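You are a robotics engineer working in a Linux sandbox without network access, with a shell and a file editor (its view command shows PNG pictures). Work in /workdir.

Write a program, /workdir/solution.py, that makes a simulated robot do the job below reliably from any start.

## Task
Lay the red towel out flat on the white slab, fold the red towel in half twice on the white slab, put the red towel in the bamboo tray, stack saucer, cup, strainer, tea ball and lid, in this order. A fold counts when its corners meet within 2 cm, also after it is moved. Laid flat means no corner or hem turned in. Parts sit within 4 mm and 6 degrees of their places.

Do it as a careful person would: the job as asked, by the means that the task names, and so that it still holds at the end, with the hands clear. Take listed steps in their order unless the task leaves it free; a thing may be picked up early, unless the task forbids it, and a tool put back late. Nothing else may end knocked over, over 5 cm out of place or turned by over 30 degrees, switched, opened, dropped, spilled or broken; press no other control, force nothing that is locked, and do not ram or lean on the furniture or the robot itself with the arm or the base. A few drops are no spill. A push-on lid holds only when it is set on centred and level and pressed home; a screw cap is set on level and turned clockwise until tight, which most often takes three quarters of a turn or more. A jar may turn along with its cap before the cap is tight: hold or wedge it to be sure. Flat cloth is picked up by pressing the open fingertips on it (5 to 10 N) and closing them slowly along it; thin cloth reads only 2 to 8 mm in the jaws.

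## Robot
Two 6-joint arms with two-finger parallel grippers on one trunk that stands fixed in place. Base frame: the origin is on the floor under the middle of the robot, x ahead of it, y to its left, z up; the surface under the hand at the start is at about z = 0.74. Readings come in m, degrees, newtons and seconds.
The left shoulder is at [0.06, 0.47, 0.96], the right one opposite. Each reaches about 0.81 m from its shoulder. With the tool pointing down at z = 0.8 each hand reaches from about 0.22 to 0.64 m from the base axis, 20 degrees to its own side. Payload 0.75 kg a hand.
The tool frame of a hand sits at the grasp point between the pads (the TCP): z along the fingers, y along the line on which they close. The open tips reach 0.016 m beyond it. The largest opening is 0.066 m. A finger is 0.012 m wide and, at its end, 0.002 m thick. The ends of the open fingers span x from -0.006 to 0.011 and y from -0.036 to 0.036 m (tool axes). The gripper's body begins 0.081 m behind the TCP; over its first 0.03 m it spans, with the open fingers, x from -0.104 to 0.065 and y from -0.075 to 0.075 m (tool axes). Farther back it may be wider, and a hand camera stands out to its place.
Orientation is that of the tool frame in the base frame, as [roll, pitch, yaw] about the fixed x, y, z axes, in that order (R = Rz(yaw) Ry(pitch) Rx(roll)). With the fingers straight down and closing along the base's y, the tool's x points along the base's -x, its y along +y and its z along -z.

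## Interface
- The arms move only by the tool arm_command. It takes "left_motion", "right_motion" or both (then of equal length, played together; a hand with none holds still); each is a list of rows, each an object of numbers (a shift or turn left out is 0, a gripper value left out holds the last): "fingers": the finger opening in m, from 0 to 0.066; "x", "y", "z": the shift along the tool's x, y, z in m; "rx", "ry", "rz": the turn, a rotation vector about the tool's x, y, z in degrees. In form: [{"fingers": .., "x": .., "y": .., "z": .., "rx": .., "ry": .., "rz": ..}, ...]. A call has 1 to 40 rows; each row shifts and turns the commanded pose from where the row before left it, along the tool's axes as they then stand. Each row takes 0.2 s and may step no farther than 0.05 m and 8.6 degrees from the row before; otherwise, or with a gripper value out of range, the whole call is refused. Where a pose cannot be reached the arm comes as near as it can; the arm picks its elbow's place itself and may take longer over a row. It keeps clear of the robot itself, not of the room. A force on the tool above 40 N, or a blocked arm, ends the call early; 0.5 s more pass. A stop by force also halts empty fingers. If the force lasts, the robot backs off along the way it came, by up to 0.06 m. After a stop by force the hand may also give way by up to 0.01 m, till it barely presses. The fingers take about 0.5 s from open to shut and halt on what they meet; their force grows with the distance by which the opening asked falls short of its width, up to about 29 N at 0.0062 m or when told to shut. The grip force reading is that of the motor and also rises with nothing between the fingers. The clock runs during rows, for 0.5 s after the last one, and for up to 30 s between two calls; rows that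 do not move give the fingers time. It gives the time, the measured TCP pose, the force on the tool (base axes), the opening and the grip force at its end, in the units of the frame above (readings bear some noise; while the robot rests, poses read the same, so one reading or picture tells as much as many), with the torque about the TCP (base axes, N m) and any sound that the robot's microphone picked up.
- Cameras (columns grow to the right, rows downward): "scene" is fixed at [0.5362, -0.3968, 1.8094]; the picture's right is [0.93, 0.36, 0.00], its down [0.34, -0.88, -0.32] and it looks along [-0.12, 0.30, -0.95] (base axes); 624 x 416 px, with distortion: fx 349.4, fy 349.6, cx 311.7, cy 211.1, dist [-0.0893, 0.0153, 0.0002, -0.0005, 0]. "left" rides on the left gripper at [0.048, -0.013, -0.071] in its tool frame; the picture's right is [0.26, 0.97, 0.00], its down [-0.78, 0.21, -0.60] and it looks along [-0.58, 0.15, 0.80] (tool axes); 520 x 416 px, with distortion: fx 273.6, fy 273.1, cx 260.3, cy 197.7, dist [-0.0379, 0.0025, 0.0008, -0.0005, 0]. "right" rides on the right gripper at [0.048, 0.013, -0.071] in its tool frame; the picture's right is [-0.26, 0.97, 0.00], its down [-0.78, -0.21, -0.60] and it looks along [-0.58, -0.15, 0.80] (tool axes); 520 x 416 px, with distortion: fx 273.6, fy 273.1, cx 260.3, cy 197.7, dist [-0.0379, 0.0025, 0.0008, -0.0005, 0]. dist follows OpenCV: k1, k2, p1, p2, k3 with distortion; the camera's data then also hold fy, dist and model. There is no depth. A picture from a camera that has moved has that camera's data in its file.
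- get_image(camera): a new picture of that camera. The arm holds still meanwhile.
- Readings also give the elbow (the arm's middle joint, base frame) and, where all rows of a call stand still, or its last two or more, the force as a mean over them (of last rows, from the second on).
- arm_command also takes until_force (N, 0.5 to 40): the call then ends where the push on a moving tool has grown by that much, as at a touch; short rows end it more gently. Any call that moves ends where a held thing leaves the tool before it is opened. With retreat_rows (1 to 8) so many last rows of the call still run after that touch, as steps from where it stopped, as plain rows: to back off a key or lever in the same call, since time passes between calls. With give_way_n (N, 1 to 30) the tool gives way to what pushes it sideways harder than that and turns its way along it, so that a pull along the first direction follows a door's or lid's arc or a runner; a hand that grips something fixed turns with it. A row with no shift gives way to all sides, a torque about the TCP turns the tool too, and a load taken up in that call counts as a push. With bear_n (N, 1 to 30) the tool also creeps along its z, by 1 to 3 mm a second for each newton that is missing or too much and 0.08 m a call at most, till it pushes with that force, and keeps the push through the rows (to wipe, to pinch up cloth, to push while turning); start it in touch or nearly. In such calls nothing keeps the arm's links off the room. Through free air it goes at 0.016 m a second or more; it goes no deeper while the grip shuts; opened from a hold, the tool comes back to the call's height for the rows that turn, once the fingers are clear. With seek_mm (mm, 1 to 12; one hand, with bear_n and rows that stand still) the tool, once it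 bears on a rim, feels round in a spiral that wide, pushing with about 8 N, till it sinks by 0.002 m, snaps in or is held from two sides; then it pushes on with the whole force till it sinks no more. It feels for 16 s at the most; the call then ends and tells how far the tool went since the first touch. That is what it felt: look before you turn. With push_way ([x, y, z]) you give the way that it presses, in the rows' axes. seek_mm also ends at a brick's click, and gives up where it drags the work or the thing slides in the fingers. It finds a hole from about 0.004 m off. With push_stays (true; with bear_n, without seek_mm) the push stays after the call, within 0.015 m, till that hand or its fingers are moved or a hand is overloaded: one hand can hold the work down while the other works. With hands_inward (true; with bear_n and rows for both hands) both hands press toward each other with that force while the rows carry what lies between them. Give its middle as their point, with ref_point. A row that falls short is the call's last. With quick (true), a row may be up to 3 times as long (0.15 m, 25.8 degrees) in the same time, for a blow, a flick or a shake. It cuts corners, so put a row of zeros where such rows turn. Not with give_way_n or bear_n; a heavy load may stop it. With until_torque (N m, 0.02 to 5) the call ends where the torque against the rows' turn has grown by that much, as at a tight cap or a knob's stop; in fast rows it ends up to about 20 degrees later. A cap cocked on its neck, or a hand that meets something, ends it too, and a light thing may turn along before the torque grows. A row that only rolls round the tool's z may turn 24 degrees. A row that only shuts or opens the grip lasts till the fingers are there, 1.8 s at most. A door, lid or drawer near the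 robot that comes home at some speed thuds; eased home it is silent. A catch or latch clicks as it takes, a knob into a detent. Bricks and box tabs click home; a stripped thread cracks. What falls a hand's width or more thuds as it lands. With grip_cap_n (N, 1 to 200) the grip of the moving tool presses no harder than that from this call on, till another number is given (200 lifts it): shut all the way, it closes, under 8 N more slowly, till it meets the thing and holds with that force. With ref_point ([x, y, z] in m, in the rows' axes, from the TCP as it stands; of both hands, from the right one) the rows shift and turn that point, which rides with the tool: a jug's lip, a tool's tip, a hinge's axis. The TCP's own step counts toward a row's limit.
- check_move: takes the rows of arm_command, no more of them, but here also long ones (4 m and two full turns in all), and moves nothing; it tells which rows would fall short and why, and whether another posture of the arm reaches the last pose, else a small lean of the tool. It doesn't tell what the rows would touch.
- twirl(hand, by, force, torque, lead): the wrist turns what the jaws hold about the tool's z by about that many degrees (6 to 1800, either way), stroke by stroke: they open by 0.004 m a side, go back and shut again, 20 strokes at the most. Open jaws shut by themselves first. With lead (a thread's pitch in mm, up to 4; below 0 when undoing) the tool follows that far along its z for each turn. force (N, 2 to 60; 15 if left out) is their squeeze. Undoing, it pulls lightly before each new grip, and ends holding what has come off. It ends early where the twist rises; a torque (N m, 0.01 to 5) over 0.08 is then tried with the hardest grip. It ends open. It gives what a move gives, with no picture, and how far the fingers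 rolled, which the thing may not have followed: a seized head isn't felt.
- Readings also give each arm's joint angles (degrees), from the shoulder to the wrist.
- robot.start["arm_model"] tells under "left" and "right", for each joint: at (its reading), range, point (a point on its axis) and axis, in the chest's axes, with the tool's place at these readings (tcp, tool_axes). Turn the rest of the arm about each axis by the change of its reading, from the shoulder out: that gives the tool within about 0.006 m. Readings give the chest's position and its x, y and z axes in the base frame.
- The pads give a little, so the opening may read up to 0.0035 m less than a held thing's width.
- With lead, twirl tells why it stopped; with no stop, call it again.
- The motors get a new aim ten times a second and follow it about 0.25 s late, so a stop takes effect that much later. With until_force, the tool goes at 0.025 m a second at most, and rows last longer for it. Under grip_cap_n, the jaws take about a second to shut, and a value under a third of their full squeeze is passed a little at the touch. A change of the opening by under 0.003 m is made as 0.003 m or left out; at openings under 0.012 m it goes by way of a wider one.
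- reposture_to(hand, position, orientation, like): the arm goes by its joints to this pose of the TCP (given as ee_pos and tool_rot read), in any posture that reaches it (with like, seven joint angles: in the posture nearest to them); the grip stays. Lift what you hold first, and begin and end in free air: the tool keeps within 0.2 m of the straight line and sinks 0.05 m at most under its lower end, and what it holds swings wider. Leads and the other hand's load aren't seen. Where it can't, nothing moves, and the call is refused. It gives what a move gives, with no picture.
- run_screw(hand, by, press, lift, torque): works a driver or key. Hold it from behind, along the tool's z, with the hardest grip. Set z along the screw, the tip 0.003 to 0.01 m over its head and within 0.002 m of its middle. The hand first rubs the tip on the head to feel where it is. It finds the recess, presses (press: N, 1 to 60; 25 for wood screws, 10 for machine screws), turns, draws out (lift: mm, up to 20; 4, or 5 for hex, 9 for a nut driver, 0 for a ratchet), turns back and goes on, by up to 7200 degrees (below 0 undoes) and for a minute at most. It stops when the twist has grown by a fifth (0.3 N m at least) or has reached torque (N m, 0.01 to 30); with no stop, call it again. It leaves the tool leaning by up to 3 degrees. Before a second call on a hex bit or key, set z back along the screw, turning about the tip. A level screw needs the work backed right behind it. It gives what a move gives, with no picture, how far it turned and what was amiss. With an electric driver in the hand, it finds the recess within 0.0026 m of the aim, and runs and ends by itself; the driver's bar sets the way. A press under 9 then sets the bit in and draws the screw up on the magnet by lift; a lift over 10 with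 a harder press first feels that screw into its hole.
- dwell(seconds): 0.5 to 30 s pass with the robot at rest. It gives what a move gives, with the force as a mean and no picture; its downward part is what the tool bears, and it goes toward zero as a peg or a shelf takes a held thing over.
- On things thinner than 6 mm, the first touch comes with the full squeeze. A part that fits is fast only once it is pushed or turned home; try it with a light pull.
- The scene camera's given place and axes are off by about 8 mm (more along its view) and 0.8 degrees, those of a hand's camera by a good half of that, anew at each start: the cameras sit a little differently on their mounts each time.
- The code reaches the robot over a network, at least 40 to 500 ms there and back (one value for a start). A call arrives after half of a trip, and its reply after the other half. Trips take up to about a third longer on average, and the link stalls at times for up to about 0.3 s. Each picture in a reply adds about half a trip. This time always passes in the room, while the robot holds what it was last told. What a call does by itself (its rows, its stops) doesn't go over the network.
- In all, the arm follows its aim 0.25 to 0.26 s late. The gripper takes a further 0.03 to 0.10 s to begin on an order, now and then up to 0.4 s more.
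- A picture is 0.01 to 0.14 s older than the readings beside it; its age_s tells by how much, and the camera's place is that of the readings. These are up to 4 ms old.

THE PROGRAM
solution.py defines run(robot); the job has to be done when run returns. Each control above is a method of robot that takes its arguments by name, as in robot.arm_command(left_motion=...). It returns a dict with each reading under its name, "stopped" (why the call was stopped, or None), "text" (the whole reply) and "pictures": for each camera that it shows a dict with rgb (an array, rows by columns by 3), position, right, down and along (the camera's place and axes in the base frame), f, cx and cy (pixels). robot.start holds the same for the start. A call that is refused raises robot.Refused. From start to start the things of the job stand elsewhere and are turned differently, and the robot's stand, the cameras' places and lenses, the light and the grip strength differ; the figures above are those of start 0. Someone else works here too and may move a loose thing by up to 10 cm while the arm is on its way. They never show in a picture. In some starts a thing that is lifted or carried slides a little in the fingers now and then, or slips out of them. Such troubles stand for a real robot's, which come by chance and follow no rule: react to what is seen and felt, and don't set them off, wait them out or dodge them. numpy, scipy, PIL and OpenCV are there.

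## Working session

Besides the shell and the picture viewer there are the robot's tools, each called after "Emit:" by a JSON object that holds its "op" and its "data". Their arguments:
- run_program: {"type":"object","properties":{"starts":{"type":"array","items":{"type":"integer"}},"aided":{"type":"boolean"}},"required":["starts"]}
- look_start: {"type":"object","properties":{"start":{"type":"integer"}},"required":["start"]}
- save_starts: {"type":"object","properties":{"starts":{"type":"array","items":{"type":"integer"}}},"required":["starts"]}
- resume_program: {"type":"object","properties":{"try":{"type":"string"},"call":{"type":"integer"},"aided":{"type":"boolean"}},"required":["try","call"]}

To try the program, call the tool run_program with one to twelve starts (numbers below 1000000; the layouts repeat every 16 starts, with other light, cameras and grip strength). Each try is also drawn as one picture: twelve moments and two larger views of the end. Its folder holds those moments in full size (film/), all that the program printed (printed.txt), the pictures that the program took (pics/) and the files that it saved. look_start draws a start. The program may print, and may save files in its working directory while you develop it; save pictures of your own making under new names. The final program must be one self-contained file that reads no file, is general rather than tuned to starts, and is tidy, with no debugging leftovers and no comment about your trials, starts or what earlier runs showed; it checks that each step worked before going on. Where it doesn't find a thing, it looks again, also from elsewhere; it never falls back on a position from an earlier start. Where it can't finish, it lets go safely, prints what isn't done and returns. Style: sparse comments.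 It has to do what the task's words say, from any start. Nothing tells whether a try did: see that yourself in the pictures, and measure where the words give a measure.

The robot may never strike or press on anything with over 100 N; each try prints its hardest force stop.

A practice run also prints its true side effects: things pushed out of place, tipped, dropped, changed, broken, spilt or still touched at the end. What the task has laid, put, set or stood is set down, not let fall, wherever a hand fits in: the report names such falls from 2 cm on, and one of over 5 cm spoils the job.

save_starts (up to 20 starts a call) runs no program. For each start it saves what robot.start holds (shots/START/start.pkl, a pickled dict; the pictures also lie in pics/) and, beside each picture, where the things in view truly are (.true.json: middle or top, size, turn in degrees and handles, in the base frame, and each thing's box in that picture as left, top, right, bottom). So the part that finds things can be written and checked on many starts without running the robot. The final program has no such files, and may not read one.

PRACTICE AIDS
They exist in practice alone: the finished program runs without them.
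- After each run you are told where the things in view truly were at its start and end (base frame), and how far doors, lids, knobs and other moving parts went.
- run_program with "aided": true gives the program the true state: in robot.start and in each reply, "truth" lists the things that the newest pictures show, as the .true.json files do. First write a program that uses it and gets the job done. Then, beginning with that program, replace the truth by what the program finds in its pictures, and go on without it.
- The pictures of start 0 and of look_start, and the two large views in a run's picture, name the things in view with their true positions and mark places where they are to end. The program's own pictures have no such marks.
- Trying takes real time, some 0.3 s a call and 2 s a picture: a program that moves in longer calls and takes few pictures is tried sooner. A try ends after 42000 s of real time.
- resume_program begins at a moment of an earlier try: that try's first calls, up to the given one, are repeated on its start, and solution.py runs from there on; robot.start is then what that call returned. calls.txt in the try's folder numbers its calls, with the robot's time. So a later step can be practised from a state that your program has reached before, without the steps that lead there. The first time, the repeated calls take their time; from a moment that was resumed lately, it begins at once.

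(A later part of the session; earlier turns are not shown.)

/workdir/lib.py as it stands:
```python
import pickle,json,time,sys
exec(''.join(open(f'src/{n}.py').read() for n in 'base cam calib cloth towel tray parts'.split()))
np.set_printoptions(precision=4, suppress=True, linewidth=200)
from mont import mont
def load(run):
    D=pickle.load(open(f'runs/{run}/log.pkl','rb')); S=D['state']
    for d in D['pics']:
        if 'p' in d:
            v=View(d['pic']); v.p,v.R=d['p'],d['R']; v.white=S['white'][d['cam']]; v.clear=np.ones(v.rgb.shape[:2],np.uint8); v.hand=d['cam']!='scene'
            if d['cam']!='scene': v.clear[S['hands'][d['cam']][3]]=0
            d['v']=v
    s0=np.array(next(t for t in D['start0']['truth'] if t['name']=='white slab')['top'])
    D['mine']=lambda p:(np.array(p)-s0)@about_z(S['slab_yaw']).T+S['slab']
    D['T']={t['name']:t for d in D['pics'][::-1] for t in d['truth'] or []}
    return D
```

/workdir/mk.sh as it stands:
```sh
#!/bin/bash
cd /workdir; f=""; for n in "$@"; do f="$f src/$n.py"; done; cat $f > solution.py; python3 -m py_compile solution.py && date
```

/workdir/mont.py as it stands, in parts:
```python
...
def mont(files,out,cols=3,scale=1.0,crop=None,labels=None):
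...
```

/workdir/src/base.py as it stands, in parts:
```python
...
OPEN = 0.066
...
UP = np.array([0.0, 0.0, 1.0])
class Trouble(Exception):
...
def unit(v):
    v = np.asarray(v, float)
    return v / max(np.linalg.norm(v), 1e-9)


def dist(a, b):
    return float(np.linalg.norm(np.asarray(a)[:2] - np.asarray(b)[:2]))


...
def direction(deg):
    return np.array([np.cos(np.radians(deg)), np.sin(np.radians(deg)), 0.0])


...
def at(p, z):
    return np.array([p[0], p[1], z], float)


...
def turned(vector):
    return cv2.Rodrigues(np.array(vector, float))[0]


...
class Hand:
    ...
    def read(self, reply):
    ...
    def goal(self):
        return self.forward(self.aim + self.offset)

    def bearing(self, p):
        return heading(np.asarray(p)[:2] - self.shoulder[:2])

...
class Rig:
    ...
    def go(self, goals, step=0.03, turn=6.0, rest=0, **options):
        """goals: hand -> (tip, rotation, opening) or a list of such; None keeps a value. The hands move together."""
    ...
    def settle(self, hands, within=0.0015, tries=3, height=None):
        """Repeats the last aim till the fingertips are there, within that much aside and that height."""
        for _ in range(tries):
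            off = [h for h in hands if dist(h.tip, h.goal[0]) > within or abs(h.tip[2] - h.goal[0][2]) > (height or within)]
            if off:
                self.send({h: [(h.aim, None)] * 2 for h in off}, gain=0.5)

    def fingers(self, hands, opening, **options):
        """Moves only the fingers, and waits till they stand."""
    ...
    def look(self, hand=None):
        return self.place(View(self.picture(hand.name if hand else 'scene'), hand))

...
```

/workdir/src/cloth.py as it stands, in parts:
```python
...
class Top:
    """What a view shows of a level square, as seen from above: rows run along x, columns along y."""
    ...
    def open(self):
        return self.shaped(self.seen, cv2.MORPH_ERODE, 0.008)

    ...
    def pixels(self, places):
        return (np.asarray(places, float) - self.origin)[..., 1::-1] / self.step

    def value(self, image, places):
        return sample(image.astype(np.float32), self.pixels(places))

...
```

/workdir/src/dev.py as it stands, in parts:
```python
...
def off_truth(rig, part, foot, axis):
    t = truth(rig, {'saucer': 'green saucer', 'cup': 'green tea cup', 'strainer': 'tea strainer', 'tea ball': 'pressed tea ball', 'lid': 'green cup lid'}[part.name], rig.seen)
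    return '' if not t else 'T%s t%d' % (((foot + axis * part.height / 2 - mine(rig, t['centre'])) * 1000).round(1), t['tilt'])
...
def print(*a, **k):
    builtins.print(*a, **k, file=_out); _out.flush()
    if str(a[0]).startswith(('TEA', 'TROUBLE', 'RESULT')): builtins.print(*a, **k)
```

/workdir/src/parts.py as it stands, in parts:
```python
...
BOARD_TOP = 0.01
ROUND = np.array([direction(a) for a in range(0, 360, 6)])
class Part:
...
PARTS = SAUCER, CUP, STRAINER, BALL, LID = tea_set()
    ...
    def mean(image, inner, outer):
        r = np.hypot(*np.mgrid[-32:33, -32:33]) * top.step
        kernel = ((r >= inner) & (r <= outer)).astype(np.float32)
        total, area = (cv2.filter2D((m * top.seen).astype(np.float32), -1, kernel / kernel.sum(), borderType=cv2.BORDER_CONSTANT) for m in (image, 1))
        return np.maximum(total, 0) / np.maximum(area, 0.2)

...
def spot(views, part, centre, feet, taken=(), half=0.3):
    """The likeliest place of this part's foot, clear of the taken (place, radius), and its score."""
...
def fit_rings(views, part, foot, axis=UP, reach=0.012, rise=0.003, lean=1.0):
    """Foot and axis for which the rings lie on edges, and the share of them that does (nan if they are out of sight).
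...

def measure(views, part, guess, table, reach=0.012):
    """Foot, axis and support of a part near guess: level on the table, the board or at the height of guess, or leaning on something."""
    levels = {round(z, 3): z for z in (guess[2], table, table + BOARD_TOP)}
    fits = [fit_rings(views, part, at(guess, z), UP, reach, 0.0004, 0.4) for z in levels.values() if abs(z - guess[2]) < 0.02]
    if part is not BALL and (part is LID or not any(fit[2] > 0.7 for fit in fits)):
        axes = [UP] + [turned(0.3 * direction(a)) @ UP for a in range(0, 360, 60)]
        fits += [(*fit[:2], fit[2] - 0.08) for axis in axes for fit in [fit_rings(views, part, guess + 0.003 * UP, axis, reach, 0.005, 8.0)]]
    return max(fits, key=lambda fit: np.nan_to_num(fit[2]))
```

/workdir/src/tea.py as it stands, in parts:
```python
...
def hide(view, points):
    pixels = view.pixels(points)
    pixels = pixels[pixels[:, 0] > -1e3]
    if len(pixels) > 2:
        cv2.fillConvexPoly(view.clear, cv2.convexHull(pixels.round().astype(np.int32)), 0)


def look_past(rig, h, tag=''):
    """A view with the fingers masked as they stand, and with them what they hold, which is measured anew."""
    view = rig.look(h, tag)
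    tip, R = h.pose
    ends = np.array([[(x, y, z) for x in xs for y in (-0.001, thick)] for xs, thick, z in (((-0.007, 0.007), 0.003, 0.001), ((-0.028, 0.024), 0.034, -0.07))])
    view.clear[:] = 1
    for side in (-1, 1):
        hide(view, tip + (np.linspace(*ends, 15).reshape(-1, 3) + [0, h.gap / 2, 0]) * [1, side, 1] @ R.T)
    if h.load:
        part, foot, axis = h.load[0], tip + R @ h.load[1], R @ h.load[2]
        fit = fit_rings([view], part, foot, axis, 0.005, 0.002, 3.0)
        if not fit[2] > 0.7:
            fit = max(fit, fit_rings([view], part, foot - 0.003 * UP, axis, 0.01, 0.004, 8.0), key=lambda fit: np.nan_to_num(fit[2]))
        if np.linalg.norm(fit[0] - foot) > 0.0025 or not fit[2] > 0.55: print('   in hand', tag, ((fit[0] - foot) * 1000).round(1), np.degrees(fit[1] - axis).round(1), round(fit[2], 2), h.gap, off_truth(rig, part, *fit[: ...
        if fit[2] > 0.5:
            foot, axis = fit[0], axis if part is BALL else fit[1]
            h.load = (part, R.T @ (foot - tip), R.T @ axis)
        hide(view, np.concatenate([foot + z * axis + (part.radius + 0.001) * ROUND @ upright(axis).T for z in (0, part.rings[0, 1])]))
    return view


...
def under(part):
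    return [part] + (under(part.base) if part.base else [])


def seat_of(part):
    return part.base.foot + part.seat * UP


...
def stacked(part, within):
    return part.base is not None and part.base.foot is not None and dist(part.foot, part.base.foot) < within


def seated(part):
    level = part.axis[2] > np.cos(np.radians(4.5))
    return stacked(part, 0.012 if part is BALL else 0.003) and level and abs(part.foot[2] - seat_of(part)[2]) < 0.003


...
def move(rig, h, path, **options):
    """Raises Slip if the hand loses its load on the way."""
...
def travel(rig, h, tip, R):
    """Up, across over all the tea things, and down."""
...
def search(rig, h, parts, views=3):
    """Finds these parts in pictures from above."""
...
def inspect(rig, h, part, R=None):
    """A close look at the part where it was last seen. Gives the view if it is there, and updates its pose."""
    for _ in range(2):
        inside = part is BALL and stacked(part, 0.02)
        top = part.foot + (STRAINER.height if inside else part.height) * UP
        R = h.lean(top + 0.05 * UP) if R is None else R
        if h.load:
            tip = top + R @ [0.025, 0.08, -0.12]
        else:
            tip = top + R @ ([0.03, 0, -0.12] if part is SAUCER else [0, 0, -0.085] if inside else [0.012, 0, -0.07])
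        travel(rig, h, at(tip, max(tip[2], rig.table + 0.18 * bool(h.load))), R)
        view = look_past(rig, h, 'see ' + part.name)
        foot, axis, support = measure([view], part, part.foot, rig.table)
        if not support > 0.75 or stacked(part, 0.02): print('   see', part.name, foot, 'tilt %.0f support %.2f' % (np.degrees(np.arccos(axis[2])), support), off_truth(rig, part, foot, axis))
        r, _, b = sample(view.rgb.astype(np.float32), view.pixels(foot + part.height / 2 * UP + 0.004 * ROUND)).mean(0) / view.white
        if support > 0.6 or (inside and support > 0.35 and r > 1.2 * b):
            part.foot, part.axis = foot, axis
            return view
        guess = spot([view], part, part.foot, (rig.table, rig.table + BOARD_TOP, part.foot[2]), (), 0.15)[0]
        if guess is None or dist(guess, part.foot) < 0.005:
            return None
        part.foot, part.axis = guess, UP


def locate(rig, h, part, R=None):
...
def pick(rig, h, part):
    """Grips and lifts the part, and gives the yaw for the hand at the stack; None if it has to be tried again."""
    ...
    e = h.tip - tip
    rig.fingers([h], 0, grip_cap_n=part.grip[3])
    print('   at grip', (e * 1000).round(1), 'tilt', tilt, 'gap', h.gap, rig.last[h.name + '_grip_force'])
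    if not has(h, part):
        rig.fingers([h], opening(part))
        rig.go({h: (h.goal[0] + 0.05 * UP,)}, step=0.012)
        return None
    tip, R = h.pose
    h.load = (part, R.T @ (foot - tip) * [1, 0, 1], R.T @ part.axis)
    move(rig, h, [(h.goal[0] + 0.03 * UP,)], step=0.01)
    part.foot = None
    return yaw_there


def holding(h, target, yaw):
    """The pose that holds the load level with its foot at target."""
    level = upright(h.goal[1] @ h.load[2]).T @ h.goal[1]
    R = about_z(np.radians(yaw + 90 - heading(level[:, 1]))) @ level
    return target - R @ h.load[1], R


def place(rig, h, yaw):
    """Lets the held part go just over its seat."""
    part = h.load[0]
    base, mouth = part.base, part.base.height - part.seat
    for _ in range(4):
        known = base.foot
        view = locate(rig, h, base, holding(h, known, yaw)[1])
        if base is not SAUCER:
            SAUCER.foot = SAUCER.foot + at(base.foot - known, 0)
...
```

```bash
cd /workdir && for s in 10 8 9 7; do echo "== $s"; cut -c1-130 runs/065_start$s/mine.txt | head -42; done
```

```text
== 10
cup 45.4
   at grip [-0.7  0.3  0. ] tilt 0 gap 0.0605 19.0
   low [ 0.7 -0.4 -0.1] 1.0 base moved [ 0.1  0.2 -0.2]
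   down [ 0.1 -0.5  2.5] [ 0.2 -0.5  2.4] [0.9 0.2 2.1]
   see cup [0.321  0.2597 0.7561] tilt 0 support 0.98 T[-0.2  0.3  0.3] t0
strainer 70.5
   at grip [-0.9 -0.9  0.2] tilt 0 gap 0.0602 10.1
   see cup [0.3204 0.2569 0.751 ] tilt 0 support 1.00 T[-0.8 -2.3 -4.8] t0
   low [ 0.5  3.1 -0.3] 1.0 base moved [-0.6 -2.9 -5.1]
!! call not played 94.6 stopped in row 2 (left hand): the force on the tool passed its limit at 40 N (the readings are from after 
   down [2.4 0.5 8.9] [2.3 0.5 9. ] [-2.6  1.8  1.2]
   see strainer [0.3225 0.259  0.7826] tilt 1 support 0.87 T[-0.9  0.5  0.3] t0
   at grip [ 0.  -1.4  0.2] tilt 0 gap 0.0612 10.4
   see cup [0.3149 0.2706 0.7508] tilt 0 support 0.22 T[ -34.8  -62.6 -123. ] t1
   see cup [0.286 0.234 0.744] tilt 19 support 0.14 T[ -29.5  -91.9 -122.4] t1
   spot cup [0.346  0.234  0.7408] 0.25
   see cup [0.3413 0.2467 0.7474] tilt 19 support 0.19 T[ -36.8  -55.6 -118.2] t1
   see cup [0.3335 0.2271 0.7507] tilt 0 support 0.15 T[ -45.1  -80.9 -113. ] t1
   spot cup [0.314  0.23   0.7508] 0.27
   see cup [0.3057 0.2246 0.7408] tilt 0 support 0.12 T[ -39.9  -84.6 -131. ] t1
   see cup [0.2638 0.2272 0.7507] tilt 0 support 0.15 T[ -41.8  -85.3 -115. ] t0
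TROUBLE the cup was not found
== 8
cup 49.2
   at grip [0.4 0.2 1.9] tilt 0 gap 0.0608 21.7
   low [ 0.  -0.4 -0.2] 1.0 base moved [ 0.5  0.2 -0. ]
   down [0.7 0.3 4.1] [0.9 0.3 3.9] [0.3 0.3 2.7]
   see cup [0.4359 0.2177 0.7538] tilt 0 support 0.93 T[ 0.7  0.8 -0. ] t0
strainer 87.7
   at grip [ 0.2 -1.1  0.4] tilt 0 gap 0.0622 9.4
   see cup [0.4372 0.2146 0.749 ] tilt 0 support 1.00 T[ 1.9 -2.1 -4.7] t0
   low [-1.3  3.2 -0.2] 0.98 base moved [ 1.3 -3.1 -4.7]
   down [0.6 0.3 5.3] [0.6 0.3 5.3] [-7.1  6.1  2.3]
   see strainer [0.434  0.2154 0.7804] tilt 1 support 0.83 T[0.8 1.2 1.1] t0
   at grip [-1.1 -0.5 -0.2] tilt 0 gap 0.0624 9.7
   see cup [0.4347 0.2135 0.7491] tilt 0 support 0.89 T[ 0.5 -1.2 -4.7] t0
   low [ 1.1  4.5 -0.4] 0.93 base moved [-2.4 -1.1  0.1]
   down [1.2 0.2 9.1] [1.2 0.3 9.1] [ 3.8  5.2 25.3]
   see strainer [0.4347 0.2191 0.7802] tilt 1 support 0.82 T[0.6 1.  1. ] t0
   at grip [-0.1 -1.3  0.3] tilt 0 gap 0.0619 9.6
   see cup [0.4351 0.2149 0.749 ] tilt 0 support 0.99 T[ 0.8 -1.8 -4.7] t0
   low [ 0.5 -0.1 -0.1] 1.0 base moved [ 0.4  1.4 -0.1]
   down [0.7 0.8 6.9] [0.7 0.8 7. ] [0.5 2.2 8.8]
   see strainer [0.4303 0.2131 0.7804] tilt 1 support 0.87 T[0.4 0.9 1.1] t0
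   at grip [ 0.3 -0.7  0.1] tilt 0 gap 0.0613 9.4
   see cup [0.4253 0.2209 0.7387] tilt 0 support 0.16 T[ -31.1  -73.  -137.1] t2
   see cup [0.4156 0.2761 0.742 ] tilt 17 support 0.12 T[ -10.9  -99.2 -120.2] t2
   spot cup [0.41   0.162  0.7488] 0.26
   see cup [0.3996 0.1583 0.7388] tilt 0 support 0.07 T[ -34.7  -83.6 -132. ] t2
   see cup [0.3662 0.1902 0.7488] tilt 0 support 0.07 T[ -35.2  -85.8 -113. ] t2
   spot cup [0.404  0.174  0.7388] 0.26
   see cup [0.3921 0.1638 0.7388] tilt 0 support 0.08 T[ -34.2  -87.1 -117. ] t1
   see cup [0.3618 0.2161 0.7407] tilt 21 support 0.10 T[ -35.3  -67.4 -126.3] t2
TROUBLE the cup was not found
== 9
cup 43.1
   at grip [-0.   0.1  1.7] tilt 21 gap 0.061 21.3
   see saucer [0.3017 0.2798 0.7505] tilt 0 support 0.73 T[ 1.2 -0.3  0.4] t0
   in hand low [-0.   0.9  0.2] [-0.2 -0.7 -0. ] 0.52 0.061 T[ 0.7 -1.2  0.8] t1
   low [-0.4 -1.5 -0.2] 1.0 base moved [0.6 0.5 0. ]
   in hand down [-0.4 -0.2  0.2] [ 0.1  0.2 -0. ] 0.47 0.061 T[-0.1 -1.2  0.8] t1
   down [ 0.  -0.7  3.4] [ 0.  -0.7  3.4] [-3.7  3.   1.8]
   see cup [0.3028 0.279  0.7562] tilt 0 support 0.94 T[ 0.4 -1.1  0.8] t0
strainer 76.5
   at grip [0.1 1.5 1.5] tilt 0 gap 0.0602 10.6
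   see cup [0.3032 0.2808 0.7564] tilt 0 support 0.94 T[0.8 0.6 1. ] t0
   low [-0.4 -1.8 -0.1] 0.96 base moved [0.4 1.8 0.2]
   down [ 0.2 -0.1  3.8] [ 0.1 -0.1  3.9] [-0.1 -0.5  3.7]
   see strainer [0.3028 0.2804 0.7824] tilt 0 support 0.87 T[ 1.2 -0.7  1.5] t0
tea ball 101.0
   at grip [-0.3  0.7 -0.7] tilt 0 gap 0.025 5.8
   see strainer [0.3028 0.2822 0.7823] tilt 0 support 0.93 T[1.4 1.  1.5] t0
   low [-0.2 -3.7  0. ] 0.59 base moved [ 0.   1.8 -0.1]
   down [-0.2 -0.8 23.7] [-0.7 -0.8 24.4] [ 0.  -1.   3.3]
   see tea ball [0.3    0.2888 0.7844] tilt 0 support 0.50 T[-4.5  5.6  2. ] t25
   see tea ball [0.2623 0.2418 0.7842] tilt 0 support 0.42 T[-42.2 -41.4   1.9] t25
   spot tea ball [0.254  0.246  0.7404] 0.17
   see tea ball [0.2509 0.246  0.7404] tilt 0 support 0.32 T[-53.5 -37.2 -42. ] t25
   see tea ball [0.2406 0.3211 0.7503] tilt 0 support 0.20 T[-63.8  37.9 -32. ] t25
   spot tea ball [0.254  0.244  0.7404] 0.17
   see tea ball [0.2509 0.246  0.7404] tilt 0 support 0.32 T[-53.5 -37.2 -42. ] t25
   see tea ball [0.2416 0.3407 0.7504] tilt 0 support 0.20 T[-62.8  57.5 -32. ] t25
TROUBLE the tea ball was not found
== 7
cup 47.5
   at grip [-0.3 -0.8 -0.1] tilt 18 gap 0.0603 19.3
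   low [ 1.2 -0.4 -0.6] 0.88 base moved [ 0.5  0.3 -0. ]
   down [-0.1 -0.4  3.6] [-0.1 -0.4  3.6] [-13.3   4.1  -0.3]
   see cup [0.6771 0.2851 0.7491] tilt 2 support 0.95 T[-3.4  0.2  3. ] t0
   at grip [-0.6 -0.1 -0.2] tilt 18 gap 0.0603 19.5
   in hand see saucer [ 2.4 -0.7 -1.5] [-1.  0. -0.] 0.96 0.0603 T[-0.2 -0.6  0.5] t2
   low [0.5 0.6 0.5] 1.0 base moved [-1.2 -0.6  0.1]
   down [ 0.3 -0.1  1.3] [ 0.4 -0.2  1.6] [14.8 -4.8 -3. ]
   see cup [0.6815 0.2813 0.7455] tilt 0 support 0.88 T[ 0.2 -0.4 -0.5] t0
strainer 124.8
   at grip [-1.   1.  -0.4] tilt 18 gap 0.0606 9.9
   see cup [0.6789 0.2855 0.7507] tilt 1 support 0.99 T[-2.2  3.2  4.6] t0
   low [0. 0. 0.] nan base moved [-2.7  4.2  5.1]
   in hand down [-2.4  1.8 -0.1] [ 3.3 -2.6 -0.2] 0.75 0.0603 T[ 0.7 -0.8 -0.6] t5
   down [0.3 0.7 7. ] [-0.1  0.9  6.7] [ 1.3 -0.7  1.9]
   see strainer [0.6767 0.2846 0.7744] tilt 1 support 0.83 T[-2.3 -0.3  2.8] t0
tea ball 159.2
   at grip [-0.5  0.3  0.2] tilt 15 gap 0.0249 5.8
   in hand see strainer [-2.3 -0.5  1.6] [0. 0. 0.] 1.0 0.0249 T[-3.7 -0.4  2.4] t14
   see strainer [0.6783 0.2852 0.7738] tilt 0 support 0.91 T[-0.9  0.2  2.2] t0
   low [ 4.5 -3.9  0.2] 0.29 base moved [ 1.6  0.6 -0.6]
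   see strainer [0.6776 0.2853 0.7733] tilt 0 support 0.90 T[-1.6  0.3  1.7] t0
   low [ 5.6 -3.6  0. ] 0.23 base moved [-0.7  0.  -0.5]
   see strainer [0.679 0.285 0.773] tilt 0 support 0.91 T[-0.3  0.   1.4] t0
   low [ 5.1 -3.8  0. ] 0.27 base moved [ 1.4 -0.3 -0.4]
   see strainer [0.679  0.285  0.7727] tilt 0 support 0.86 T[-0.3  0.1  1.1] t0
   low [ 4.3 -3.7  0.1] 0.28 base moved [-0.  -0.  -0.3]
   in hand down [-4.3  4.7  2.6] [0. 0. 0.] 0.53 0.0249 T[-8.4  4.   5.4] t14
   down [ 0.3  0.1 21.2] [-4.   4.8 23.8] [ 3.4 -0.7  2.5]
   see tea ball [0.6813 0.2865 0.7745] tilt 0 support 0.62 T[-2.  -1.3  1.4] t25
lid 214.8
   see lid [0.5613 0.407  0.7447] tilt 16 support 0.67 T[ 1.4 -0.7 -2.6] t18
   at grip [-0.7  0.1  0.4] tilt 18 gap 0.0156 19.3
   in hand see strainer [ 1.1 -0.2  2.3] [-3.7  0.1 -0.1] 0.64 0.0156 T[ 0.8 -0.  -0.1] t3
   see strainer [0.6791 0.2859 0.7722] tilt 0 support 0.90 T[-0.1 -0.1  0.6] t0
   low [0. 0. 0.] nan base moved [ 0.1  0.9 -0.4]
   down [ 0.1 -0.4  4.4] [ 2.1 -0.8  4.7] [16.  -4.8  3.8]
   see lid [0.676  0.2865 0.8079] tilt 1 support 0.75 T[-0.6 -0.3  0.3] t0
   at grip [1.2 0.6 1.5] tilt 18 gap 0.0156 19.0
   in hand see strainer [ 2.6 -0.7 -0.2] [-4.8  0.7 -0.2] 0.79 0.0156 T[ 0.5 -0.2 -1.3] t1
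   see strainer [0.6762 0.2842 0.7721] tilt 0 support 0.85 T[-0.1 -0.7  0.5] t0
```

```bash
cd /workdir && cat > t5.py <<'E'
exec(open('lib.py').read())
N=['green saucer','green tea cup','tea strainer','pressed tea ball','green cup lid']
for run in sys.argv[1:]:
    D=load(run); print(run); T={}; P=D['pics']
    for k,d in enumerate(P):
        T.update({t['name']:t for t in d['truth'] or []})
        if d['tag']=='down' or P[k-1]['tag']=='down':
            s=np.array(T[N[0]]['centre'])
            print('  %-13s'%d['tag'],(s[:2]*1000).round(),[((np.array(T[n]['centre'])-s)*1000).round().astype(int).tolist()+[T[n]['tilt']] for n in N[1:] if dist(T[n]['centre'],s)<0.02])
E
python3 t5.py 065_start{5,14,9,7}
```

```text
065_start5
  down          [365. 244.] [[1, 0, 33, 1]]
  see cup       [365. 244.] [[1, -1, 31, 0]]
  down          [365. 244.] [[1, -1, 31, 0], [3, -2, 48, 0]]
  see strainer  [365. 244.] [[1, -1, 31, 0], [2, -2, 45, 0]]
  down          [365. 244.] [[1, -1, 31, 0], [2, -2, 45, 0], [6, -4, 57, 14]]
  see tea ball  [365. 244.] [[1, -1, 31, 0], [2, -2, 45, 0], [-4, 0, 37, 32]]
  down          [365. 244.] [[2, -1, 31, 0], [3, -2, 45, 0], [-2, 3, 37, 26], [3, -2, 78, 4]]
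  see lid       [365. 244.] [[2, -1, 31, 0], [3, -2, 45, 0], [-3, 2, 38, 25], [3, -3, 76, 0]]
065_start14
  down          [310. 285.] [[2, 0, 34, 1]]
  see cup       [310. 285.] [[3, 0, 31, 0]]
  down          [310. 285.] [[2, 0, 31, 0], [2, 0, 54, 0]]
  see strainer  [310. 285.] [[3, 0, 31, 0], [1, 0, 45, 0]]
  down          [310. 285.] [[3, 0, 31, 0], [1, 0, 45, 0], [3, 1, 58, 13]]
  see tea ball  [310. 285.] [[3, 0, 31, 0], [2, 0, 45, 0], [-3, 3, 38, 25]]
  down          [310. 285.] [[2, 1, 31, 0], [0, 1, 45, 0], [-3, 4, 38, 30], [0, 1, 80, 4]]
  see lid       [310. 285.] [[2, 1, 31, 0], [0, 1, 45, 0], [-4, 4, 38, 25], [0, 2, 76, 0]]
065_start9
  down          [303. 278.] [[1, 0, 34, 1]]
  see cup       [303. 278.] [[2, 0, 31, 0]]
  down          [303. 278.] [[2, 0, 31, 0], [2, 2, 49, 1]]
  see strainer  [303. 278.] [[2, 0, 31, 0], [1, 1, 45, 0]]
  down          [303. 278.] [[2, 0, 31, 0], [1, 1, 45, 0], [4, 2, 60, 13]]
  see tea ball  [303. 278.] [[1, 2, 31, 0], [1, 3, 45, 0], [4, 3, 38, 25]]
065_start7
  down          [681. 282.] [[0, 0, 34, 0]]
  see cup       [681. 282.] [[1, 2, 31, 0]]
  down          [681. 282.] [[1, 0, 31, 0]]
  see cup       [681. 282.] [[1, -1, 31, 0]]
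  down          [681. 283.] [[-2, 1, 31, 0], [-3, 4, 57, 5]]
  see strainer  [681. 283.] [[-2, 1, 31, 0], [-1, 1, 45, 0]]
  down          [681. 283.] [[-2, 1, 31, 0], [-1, 1, 45, 0], [3, 2, 58, 14]]
  see tea ball  [681. 283.] [[-2, 1, 31, 0], [-1, 2, 45, 0], [3, 4, 38, 25]]
  down          [681. 283.] [[-1, 1, 31, 1], [-3, 2, 46, 1], [-1, 2, 37, 33], [0, 2, 82, 5]]
  see lid       [681. 283.] [[-2, 1, 31, 0], [-3, 2, 45, 0], [-1, 2, 37, 32], [-4, 3, 76, 0]]
  down          [681. 283.] [[-2, 0, 31, 0], [-4, 1, 45, 0], [-5, 4, 38, 25], [-3, 1, 79, 4]]
  see lid       [681. 283.] [[-2, 0, 31, 0], [-4, 1, 45, 0], [-5, 4, 38, 25], [-4, 1, 76, 0]]
```

```bash
cd /workdir && cat > t6.py <<'E'
exec(open('lib.py').read())
ims=[];lab=[]
for run in sys.argv[1:]:
    D=load(run); T={}; P=D['pics']
    for k,d in enumerate(P):
        T.update({t['name']:t for t in d['truth'] or []})
        if d['tag']=='see tea ball' and P[k-1]['tag']=='down':
            v=d['v']; s=D['mine'](T['tea strainer']['centre'])-0.0215*UP; b=D['mine'](T['pressed tea ball']['centre'])
            top=Top(v,s+0.0145*UP,0.03,0.0005)
            rgb=cv2.GaussianBlur(top.rgb,(0,0),1.5); brown=(rgb[...,0]-rgb[...,2])/(rgb[...,0]+0.05)
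            im=np.hstack([np.clip(top.rgb[...,::-1]*330,0,255),np.dstack([np.clip(brown*500+60,0,255)]*3)]).astype(np.uint8)
            im=cv2.resize(im,None,fx=2,fy=2); c=tuple((top.pixels(b)*2).astype(int)); cv2.circle(im,c,52,(0,255,255)); ims.append(im); lab.append(run)
mont(ims,'v/m.png',3,1,labels=lab)
E
python3 t6.py 064_start{0,3} 065_start{5,14,9,7}
```

```text
(no output)
```

View /workdir/v/m.png

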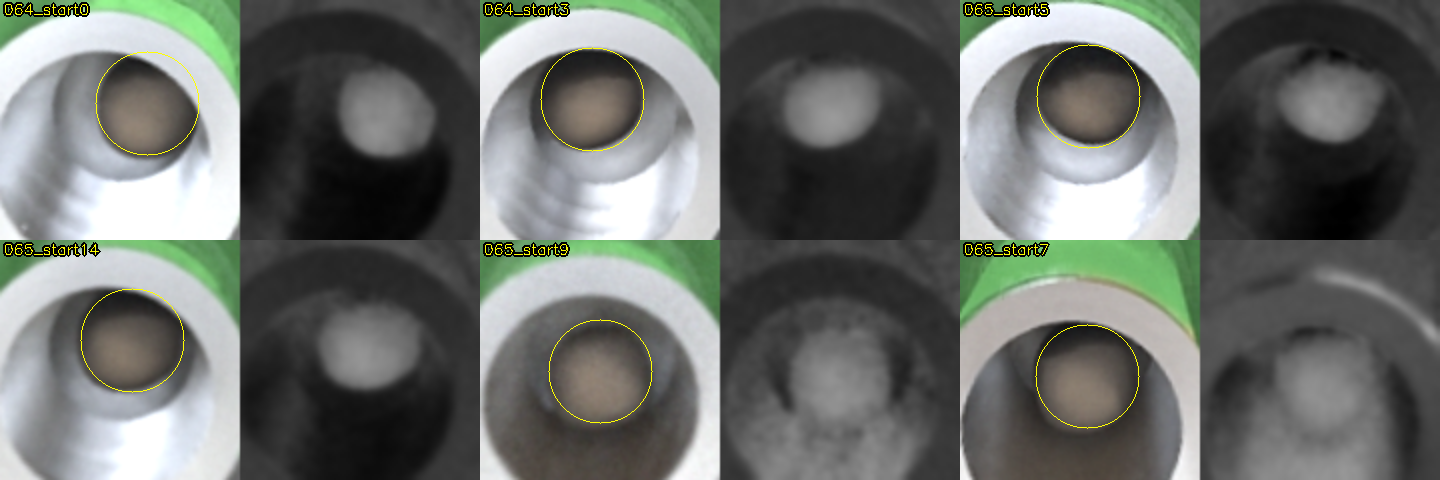

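```bash
cd /workdir && python3 - <<'E'
s=open('src/parts.py').read()
old=s[s.index("def measure("):]
new='''def measure(views, part, guess, levels, reach=0.012):
    """Foot, axis and support of a part near guess: level at one of these heights, the likeliest first, or leaning on something."""
    fits = [(*fit[:2], fit[2] - 0.04 * (k > 0)) for k, z in enumerate(levels) for fit in [fit_rings(views, part, at(guess, z), UP, reach, 0.0004, 0.4)]]
    if part is not BALL and not any(fit[2] > (0.85 if part is LID else 0.7) for fit in fits):
        axes = [UP] + [turned(0.3 * direction(a)) @ UP for a in range(0, 360, 60)]
        fits += [(*fit[:2], fit[2] - 0.1) for axis in axes for fit in [fit_rings(views, part, guess + 0.003 * UP, axis, reach, 0.005, 8.0)]]
    return max(fits, key=lambda fit: np.nan_to_num(fit[2]))


def ball_in(view, floor):
    """The tea ball's foot on the strainer's floor, or None."""
    top = Top(view, floor + BALL.radius * UP, 0.025, 0.0005)
    r, _, b = np.moveaxis(cv2.GaussianBlur(top.rgb, (0, 0), 1.5), -1, 0)
    brown = (r - b) / (r + 0.05)
    if top.value(brown, floor + 0.003 * ROUND).mean() < 0.12:
        return None
    spots = floor + np.concatenate([k * ROUND for k in np.arange(0, 0.0085, 0.0005)])
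    inner, outer = (top.value(brown, spots[:, None] + k * ROUND) for k in (0.0095, 0.0145))
    return spots[np.argmax(np.sqrt(np.maximum(inner - outer, 0)).mean(1))]
'''
s=s.replace(old,new); open('src/parts.py','w').write(s)

s=open('src/tea.py').read()
old=s[s.index("        fit = fit_rings([view], part, foot, axis, 0.005"):s.index("        hide(view, np.concatenate([foot")]
new='''        if part is not BALL:
            fits = [fit_rings([view], part, foot, axis, *doubt) for doubt in ((0.004, 0.0015, 0.2), (0.01, 0.004, 8.0))]
            fit = fits[int(np.nan_to_num(fits[1][2]) > np.nan_to_num(fits[0][2]) + 0.15)]
            if np.linalg.norm(fit[0] - foot) > 0.0025 or fit is fits[1] or not fit[2] > 0.55: print('   in hand', tag, ((fit[0] - foot) * 1000).round(1), np.degrees(fit[1] - axis).round(1), np.round([f[2] for f in fits], 2), h.gap, off_truth(rig, part, *fit[:2]))
            if fit[2] > 0.5:
                foot, axis = fit[:2]
                h.load = (part, R.T @ (foot - tip), R.T @ axis)
'''
s=s.replace(old,new)
s=s.replace('''    return part.base.foot + part.seat * UP
''','''    return at(part.base.foot, SAUCER.foot[2] + sum(p.seat for p in under(part)))
''')
old=s[s.index("        foot, axis, support = measure("):s.index("        guess = spot([view]")]
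new='''        if inside:
            part.foot = ball_in(view, seat_of(part))
            if part.foot is not None: print('   ball', ((part.foot - seat_of(part)) * 1000).round(1), off_truth(rig, part, part.foot, UP))
            return None if part.foot is None else view
        levels = [seat_of(part)[2]] if stacked(part, 0.012) else sorted([rig.table, rig.table + BOARD_TOP], key=lambda z: abs(z - part.foot[2]))
        foot, axis, support = measure([view], part, part.foot, levels)
        if not support > 0.75 or stacked(part, 0.02): print('   see', part.name, foot, 'tilt %.0f support %.2f' % (np.degrees(np.arccos(axis[2])), support), off_truth(rig, part, foot, axis))
        if support > 0.58:
            if not (h.load and dist(foot, part.foot) < 0.003):
                part.foot, part.axis = foot, axis
            return view
'''
s=s.replace(old,new)
s=s.replace('''def seated(part):
    level = part.axis[2] > np.cos(np.radians(4.5))
    return stacked(part, 0.012 if part is BALL else 0.003) and level and abs(part.foot[2] - seat_of(part)[2]) < 0.003
''','''def seated(part, within):
    return stacked(part, within) and part.axis[2] > np.cos(np.radians(5)) and abs(part.foot[2] - seat_of(part)[2]) < 0.0035
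''')
old=s[s.index("def place("):]
new='''def place(rig, h, yaw, bias):
    """Lets the held part go just over its seat."""
    part = h.load[0]
    base, mouth = part.base, part.base.height - part.seat

    def over(height):
        return holding(h, seat_of(part) + bias + height * UP, yaw)

    for k in range(4):
        known = base.foot
        if k or dist(h.tip, known) > 0.015:
            locate(rig, h, base, over(0)[1])
        if dist(base.foot, known) > 0.003:
            print('   base moved', ((base.foot - known) * 1000).round(1))
            yaw = yaw + h.bearing(base.foot) - h.bearing(known)
            for p in under(base)[1:]:
                p.foot = p.foot + at(base.foot - known, 0)
        travel(rig, h, *over(mouth + 0.012))
        foot, _, support = fit_rings([look_past(rig, h, 'low')], SAUCER, SAUCER.foot, UP, 0.004, 0.0004, 0.4)
        print('   low', ((foot - SAUCER.foot) * 1000).round(1), round(support, 2))
        if not support < 0.15:
            break
        move(rig, h, [(h.goal[0] + 0.04 * UP,)])
    move(rig, h, [over(mouth + 0.004)], step=0.006)
    rig.settle([h], 0.001, 5, 0.002)
    tip, R = over(0.003)
    rim = seat_of(part)[2] + mouth
    tip[2] = {BALL: rim - 0.009, STRAINER: rim + 0.002 + 0.006 * abs(R[2, 0])}.get(part, tip[2])
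    move(rig, h, [(tip, R)], step=0.006)
    rig.settle([h], 0.0008 if part is CUP else 0.0012, 8, 0.002)
    print('   down', ((h.tip - over(0)[0]) * 1000).round(1), h.force)
    rig.look(h, 'down')
    rig.fingers([h], min(OPEN, part.grip[0] + (0.003 if part is BALL else 0.012)))
    h.load, part.foot, part.axis = None, seat_of(part), UP
    rig.go({h: (tip + 0.04 * UP,)}, step=0.008)


def stack(rig):
    h = rig.left
    search(rig, h, PARTS)
    locate(rig, h, SAUCER)
    for part in PARTS[1:]:
        print(part.name, rig.last['clock'])
        inward = at(SAUCER.foot - part.base.foot, 0)
        bias = unit(inward) * min(np.linalg.norm(inward), 0.001) * (part is STRAINER)
        for k in range(6):
            view = locate(rig, h, part)
            if part is CUP and stacked(CUP, 0.02):
                foot, _, support = fit_rings([view], SAUCER, SAUCER.foot, UP, 0.005, 0.0004, 0.4)
                SAUCER.foot = foot if support > 0.5 else SAUCER.foot
                print('   cup off', ((CUP.foot - SAUCER.foot) * 1000).round(1), round(support, 2))
                bias = bias - 0.7 * at(CUP.foot - SAUCER.foot, 0) * seated(CUP, 0.004)
            if seated(part, {CUP: 0.0016 if k < 3 else 0.0033, BALL: 0.012}.get(part, 0.004)):
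                break
            try:
                yaw = pick(rig, h, part)
                if yaw is not None:
                    place(rig, h, yaw, bias)
            except Slip:
                print('   SLIP', h.gap, h.tip)
                h.load, part.foot = None, None
        else:
            raise Trouble(f'the {part.name} is not in its place')
'''
s=s.replace(old,new)
s=s.replace("h.load = (part, R.T @ (foot - tip) * [1, 0, 1], R.T @ part.axis)","""pad = R.T @ (foot + part.grip[1] * part.axis - tip) * [part is not BALL, 0, 1]
    h.load = (part, pad - part.grip[1] * R.T @ part.axis, R.T @ part.axis)""")
open('src/tea.py','w').write(s)
E
./mk.sh base cam calib cloth dev parts tea e35
```

```text
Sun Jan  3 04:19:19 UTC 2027
```

Emit:
{"op": "run_program", "data": {"starts": [1,2,7,8,9,10,11,12], "aided": true}}

```text
start 1: the program ran to its end; ended at 213 s after 175 calls; force stops 0; side effects: none; picture: runs/066_start1/film.png
truly, at the start (base frame, m): red towel middle [0.51, 0.071, 0.762], its own corners [[0.546, 0.179, 0.742], [0.462, 0.063, 0.741], [0.536, -0.044, 0.741], [0.604, 0.169, 0.741]], 24% lying open; white slab top [0.448, -0.02, 0.74], turned -90.0 degrees; towel tray top [0.408, -0.339, 0.746], turned -89.0 degrees; green saucer middle [0.306, 0.364, 0.757], turned -4.0 degrees; green tea cup middle [0.402, 0.37, 0.783], turned -92.0 degrees; tea strainer middle [0.427, 0.254, 0.771], turned -108.0 degrees; pressed tea ball middle [0.512, 0.271, 0.762], turned -94.0 degrees; green cup lid middle [0.548, 0.386, 0.766], turned 112.0 degrees; tea board middle [0.402, 0.323, 0.747], turned -92.0 degrees; bamboo tray middle [0.408, -0.339, 0.751], turned -89.0 degrees
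truly, at the end (base frame, m): red towel middle [0.51, 0.071, 0.762], its own corners [[0.546, 0.179, 0.742], [0.462, 0.063, 0.741], [0.536, -0.044, 0.741], [0.604, 0.169, 0.741]], 24% lying open; white slab top [0.448, -0.02, 0.74], turned -90.0 degrees; towel tray top [0.408, -0.339, 0.746], turned -89.0 degrees; green saucer middle [0.306, 0.364, 0.757], turned -4.0 degrees; green tea cup middle [0.305, 0.365, 0.788], turned -98.0 degrees; tea strainer middle [0.307, 0.364, 0.802], turned -96.0 degrees; green cup lid middle [0.307, 0.364, 0.833], turned 100.0 degrees; tea board middle [0.402, 0.323, 0.747], turned -92.0 degrees; bamboo tray middle [0.408, -0.339, 0.751], turned -89.0 degrees
TEA [('1.4', '31'), ('2.2', '14'), ('7.0', '-7'), ('0.0', '31')] 212.5

start 2: the program ran to its end; ended at 145 s after 115 calls; force stops 0; side effects: none; picture: runs/066_start2/film.png
truly, at the start (base frame, m): red towel middle [0.595, 0.174, 0.762], its own corners [[0.614, 0.284, 0.742], [0.545, 0.157, 0.741], [0.584, 0.044, 0.741], [0.68, 0.236, 0.741]], 23% lying open; white slab top [0.448, 0.03, 0.74], turned -90.0 degrees; towel tray top [0.466, -0.365, 0.746], turned -78.0 degrees; green saucer middle [0.314, 0.348, 0.757], turned -168.0 degrees; green tea cup middle [0.676, 0.348, 0.773], turned 108.0 degrees; tea strainer middle [0.435, 0.305, 0.771], turned 163.0 degrees; pressed tea ball middle [0.535, 0.327, 0.762], turned -91.0 degrees; green cup lid middle [0.483, 0.446, 0.766], turned 3.0 degrees; tea board middle [0.423, 0.375, 0.747], turned -90.0 degrees; bamboo tray middle [0.466, -0.365, 0.751], turned -78.0 degrees
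truly, at the end (base frame, m): red towel middle [0.595, 0.174, 0.762], its own corners [[0.614, 0.284, 0.742], [0.545, 0.157, 0.741], [0.584, 0.044, 0.741], [0.68, 0.236, 0.741]], 23% lying open; white slab top [0.448, 0.03, 0.74], turned -90.0 degrees; towel tray top [0.466, -0.365, 0.746], turned -78.0 degrees; green saucer middle [0.314, 0.348, 0.757], turned -168.0 degrees; green tea cup middle [0.315, 0.348, 0.788], turned 93.0 degrees; green cup lid middle [0.316, 0.348, 0.833], turned -17.0 degrees; tea board middle [0.423, 0.375, 0.747], turned -90.0 degrees; bamboo tray middle [0.466, -0.365, 0.751], turned -78.0 degrees
TEA [('1.0', '31'), ('1.0', '14'), ('7.2', '-7'), ('0.0', '31')] 144.5

start 7: the program ran to its end; ended at 197 s after 142 calls; force stops 0; side effects: none; picture: runs/066_start7/film.png
truly, at the start (base frame, m): red towel middle [0.567, 0.102, 0.761], its own corners [[0.609, 0.216, 0.742], [0.519, 0.11, 0.741], [0.555, -0.01, 0.741], [0.668, 0.121, 0.741]], 25% lying open; white slab top [0.448, 0.03, 0.74], turned -90.0 degrees; towel tray top [0.386, -0.348, 0.746], turned -88.0 degrees; green saucer middle [0.681, 0.282, 0.747], turned -93.0 degrees; green tea cup middle [0.311, 0.442, 0.783], turned 166.0 degrees; tea strainer middle [0.433, 0.316, 0.771], turned 85.0 degrees; pressed tea ball middle [0.51, 0.318, 0.762], turned -92.0 degrees; green cup lid middle [0.565, 0.407, 0.762], turned -7.0 degrees; tea board middle [0.399, 0.367, 0.747], turned -91.0 degrees; bamboo tray middle [0.386, -0.348, 0.751], turned -88.0 degrees
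truly, at the end (base frame, m): red towel middle [0.567, 0.102, 0.761], its own corners [[0.609, 0.216, 0.742], [0.519, 0.11, 0.741], [0.555, -0.01, 0.741], [0.668, 0.121, 0.741]], 25% lying open; white slab top [0.448, 0.03, 0.74], turned -90.0 degrees; towel tray top [0.386, -0.348, 0.746], turned -88.0 degrees; green saucer middle [0.681, 0.282, 0.747], turned -93.0 degrees; green tea cup middle [0.682, 0.282, 0.778], turned 125.0 degrees; tea strainer middle [0.681, 0.283, 0.792], turned 91.0 degrees; green cup lid middle [0.681, 0.283, 0.823], turned -16.0 degrees; tea board middle [0.399, 0.367, 0.747], turned -91.0 degrees; bamboo tray middle [0.386, -0.348, 0.751], turned -88.0 degrees
TEA [('1.0', '31'), ('1.4', '14'), ('5.4', '-7'), ('0.0', '31')] 196.1

start 8: the program ran to its end; ended at 185 s after 129 calls; force stops 0; side effects: none; picture: runs/066_start8/film.png
truly, at the start (base frame, m): red towel middle [0.578, 0.054, 0.761], its own corners [[0.61, 0.162, 0.741], [0.527, 0.043, 0.741], [0.551, -0.066, 0.741], [0.642, 0.112, 0.741]], 19% lying open; white slab top [0.498, -0.07, 0.74], turned -90.0 degrees; towel tray top [0.457, -0.425, 0.746], turned -86.0 degrees; green saucer middle [0.426, 0.22, 0.757], turned -86.0 degrees; green tea cup middle [0.51, 0.302, 0.783], turned -86.0 degrees; tea strainer middle [0.544, 0.209, 0.771], turned -86.0 degrees; pressed tea ball middle [0.631, 0.216, 0.762], turned -87.0 degrees; green cup lid middle [0.612, 0.305, 0.766], turned -86.0 degrees; tea board middle [0.515, 0.255, 0.747], turned -86.0 degrees
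truly, at the end (base frame, m): red towel middle [0.578, 0.054, 0.761], its own corners [[0.61, 0.162, 0.741], [0.527, 0.043, 0.741], [0.551, -0.066, 0.741], [0.642, 0.112, 0.741]], 19% lying open; white slab top [0.498, -0.07, 0.74], turned -90.0 degrees; towel tray top [0.457, -0.425, 0.746], turned -86.0 degrees; green saucer middle [0.426, 0.22, 0.757], turned -86.0 degrees; green tea cup middle [0.426, 0.22, 0.788], turned -99.0 degrees; green cup lid middle [0.425, 0.22, 0.833], turned -106.0 degrees; bamboo tray middle [0.457, -0.425, 0.751], turned -86.0 degrees
TEA [('0.0', '31'), ('1.0', '14'), ('7.0', '-7'), ('1.4', '31')] 184.3

start 9: the program ran to its end; ended at 161 s after 125 calls; force stops 0; side effects: none; picture: runs/066_start9/film.png
truly, at the start (base frame, m): red towel middle [0.563, 0.052, 0.76], its own corners [[0.603, 0.163, 0.741], [0.512, 0.047, 0.741], [0.54, -0.07, 0.741], [0.663, 0.089, 0.741]], 22% lying open; white slab top [0.448, -0.02, 0.74], turned -90.0 degrees; towel tray top [0.435, -0.298, 0.746], turned -84.0 degrees; green saucer middle [0.303, 0.278, 0.757], turned -137.0 degrees; green tea cup middle [0.668, 0.216, 0.773], turned -141.0 degrees; tea strainer middle [0.464, 0.261, 0.771], turned 169.0 degrees; pressed tea ball middle [0.53, 0.27, 0.762], turned -87.0 degrees; green cup lid middle [0.551, 0.357, 0.766], turned -88.0 degrees; bamboo tray middle [0.435, -0.298, 0.751], turned -84.0 degrees
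truly, at the end (base frame, m): red towel middle [0.563, 0.052, 0.76], its own corners [[0.603, 0.163, 0.741], [0.512, 0.047, 0.741], [0.54, -0.07, 0.741], [0.663, 0.089, 0.741]], 22% lying open; white slab top [0.448, -0.02, 0.74], turned -90.0 degrees; towel tray top [0.435, -0.298, 0.746], turned -84.0 degrees; green saucer middle [0.303, 0.278, 0.757], turned -137.0 degrees; green tea cup middle [0.304, 0.279, 0.788], turned -127.0 degrees; green cup lid middle [0.304, 0.279, 0.833], turned -115.0 degrees; tea board middle [0.415, 0.309, 0.747], turned -86.0 degrees; bamboo tray middle [0.435, -0.298, 0.751], turned -84.0 degrees
TEA [('1.4', '31'), ('0.0', '14'), ('6.4', '-7'), ('0.0', '31')] 161.0

start 10: the program ran to its end; ended at 169 s after 124 calls; force stops 0; side effects: none; picture: runs/066_start10/film.png
truly, at the start (base frame, m): red towel middle [0.554, 0.105, 0.76], its own corners [[0.548, 0.225, 0.74], [0.489, 0.09, 0.741], [0.607, 0.009, 0.741], [0.583, 0.228, 0.741]], 27% lying open; white slab top [0.448, -0.02, 0.74], turned -90.0 degrees; towel tray top [0.421, -0.305, 0.746], turned -81.0 degrees; green saucer middle [0.315, 0.262, 0.758], turned -87.0 degrees; green tea cup middle [0.4, 0.342, 0.783], turned -87.0 degrees; tea strainer middle [0.49, 0.325, 0.772], turned -34.0 degrees; pressed tea ball middle [0.52, 0.254, 0.763], turned -97.0 degrees; green cup lid middle [0.747, 0.298, 0.756], turned -51.0 degrees; tea board middle [0.405, 0.295, 0.748], turned -87.0 degrees; bamboo tray middle [0.421, -0.305, 0.751], turned -81.0 degrees
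truly, at the end (base frame, m): red towel middle [0.554, 0.105, 0.76], its own corners [[0.548, 0.225, 0.74], [0.489, 0.089, 0.741], [0.607, 0.009, 0.741], [0.583, 0.228, 0.741]], 27% lying open; white slab top [0.448, -0.02, 0.74], turned -90.0 degrees; towel tray top [0.421, -0.305, 0.746], turned -81.0 degrees; green saucer middle [0.314, 0.262, 0.757], turned -87.0 degrees; green tea cup middle [0.313, 0.262, 0.788], turned -105.0 degrees; green cup lid middle [0.313, 0.262, 0.834], turned -59.0 degrees; bamboo tray middle [0.421, -0.305, 0.751], turned -81.0 degrees; tea board middle [0.405, 0.295, 0.748], turned -87.0 degrees
TEA [('1.0', '31'), ('1.0', '15'), ('7.1', '-8'), ('1.0', '31')] 168.2

start 11: the program ran to its end; ended at 153 s after 124 calls; force stops 0; side effects: none; picture: runs/066_start11/film.png
truly, at the start (base frame, m): red towel middle [0.598, 0.093, 0.761], its own corners [[0.636, 0.204, 0.742], [0.543, 0.086, 0.741], [0.574, -0.04, 0.741], [0.655, 0.157, 0.741]], 24% lying open; white slab top [0.498, 0.03, 0.74], turned -90.0 degrees; towel tray top [0.462, -0.335, 0.746], turned -120.0 degrees; green saucer middle [0.381, 0.341, 0.757], turned -93.0 degrees; green tea cup middle [0.542, 0.432, 0.783], turned -154.0 degrees; tea strainer middle [0.497, 0.316, 0.771], turned -93.0 degrees; pressed tea ball middle [0.584, 0.312, 0.762], turned -94.0 degrees; green cup lid middle [0.676, 0.446, 0.756], turned -137.0 degrees; tea board middle [0.474, 0.365, 0.747], turned -93.0 degrees; bamboo tray middle [0.462, -0.335, 0.751], turned -120.0 degrees
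truly, at the end (base frame, m): red towel middle [0.598, 0.093, 0.761], its own corners [[0.636, 0.204, 0.742], [0.543, 0.086, 0.741], [0.574, -0.04, 0.741], [0.655, 0.157, 0.741]], 24% lying open; white slab top [0.498, 0.03, 0.74], turned -90.0 degrees; towel tray top [0.462, -0.335, 0.746], turned -120.0 degrees; green saucer middle [0.381, 0.341, 0.757], turned -93.0 degrees; green tea cup middle [0.381, 0.343, 0.788], turned -171.0 degrees; green cup lid middle [0.38, 0.342, 0.833], turned -157.0 degrees; tea board middle [0.474, 0.365, 0.747], turned -93.0 degrees; bamboo tray middle [0.462, -0.335, 0.751], turned -120.0 degrees
TEA [('2.0', '31'), ('1.0', '14'), ('7.1', '-8'), ('1.0', '31')] 153.4

start 12: the program ran to its end; ended at 179 s after 122 calls; force stops 0; side effects: none; picture: runs/066_start12/film.png
truly, at the start (base frame, m): red towel middle [0.618, 0.201, 0.761], its own corners [[0.659, 0.314, 0.742], [0.565, 0.208, 0.742], [0.622, 0.094, 0.741], [0.7, 0.2, 0.741]], 23% lying open; white slab top [0.448, 0.08, 0.74], turned -90.0 degrees; towel tray top [0.447, -0.323, 0.746], turned -94.0 degrees; green saucer middle [0.302, 0.358, 0.757], turned 30.0 degrees; green tea cup middle [0.543, 0.446, 0.783], turned 84.0 degrees; tea strainer middle [0.41, 0.458, 0.771], turned 114.0 degrees; pressed tea ball middle [0.546, 0.358, 0.762], turned -81.0 degrees; green cup lid middle [0.697, 0.316, 0.756], turned -29.0 degrees; tea board middle [0.427, 0.386, 0.747], turned -80.0 degrees; bamboo tray middle [0.447, -0.323, 0.751], turned -94.0 degrees
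truly, at the end (base frame, m): red towel middle [0.618, 0.201, 0.761], its own corners [[0.659, 0.314, 0.742], [0.565, 0.208, 0.742], [0.622, 0.094, 0.741], [0.7, 0.2, 0.741]], 23% lying open; white slab top [0.448, 0.08, 0.74], turned -90.0 degrees; towel tray top [0.447, -0.323, 0.746], turned -94.0 degrees; green saucer middle [0.303, 0.358, 0.757], turned 30.0 degrees; green tea cup middle [0.3, 0.358, 0.788], turned 61.0 degrees; green cup lid middle [0.299, 0.359, 0.833], turned -40.0 degrees; tea board middle [0.427, 0.386, 0.747], turned -80.0 degrees; bamboo tray middle [0.447, -0.323, 0.751], turned -94.0 degrees
TEA [('3.0', '31'), ('1.0', '14'), ('7.0', '-7'), ('1.0', '31')] 178.4
```

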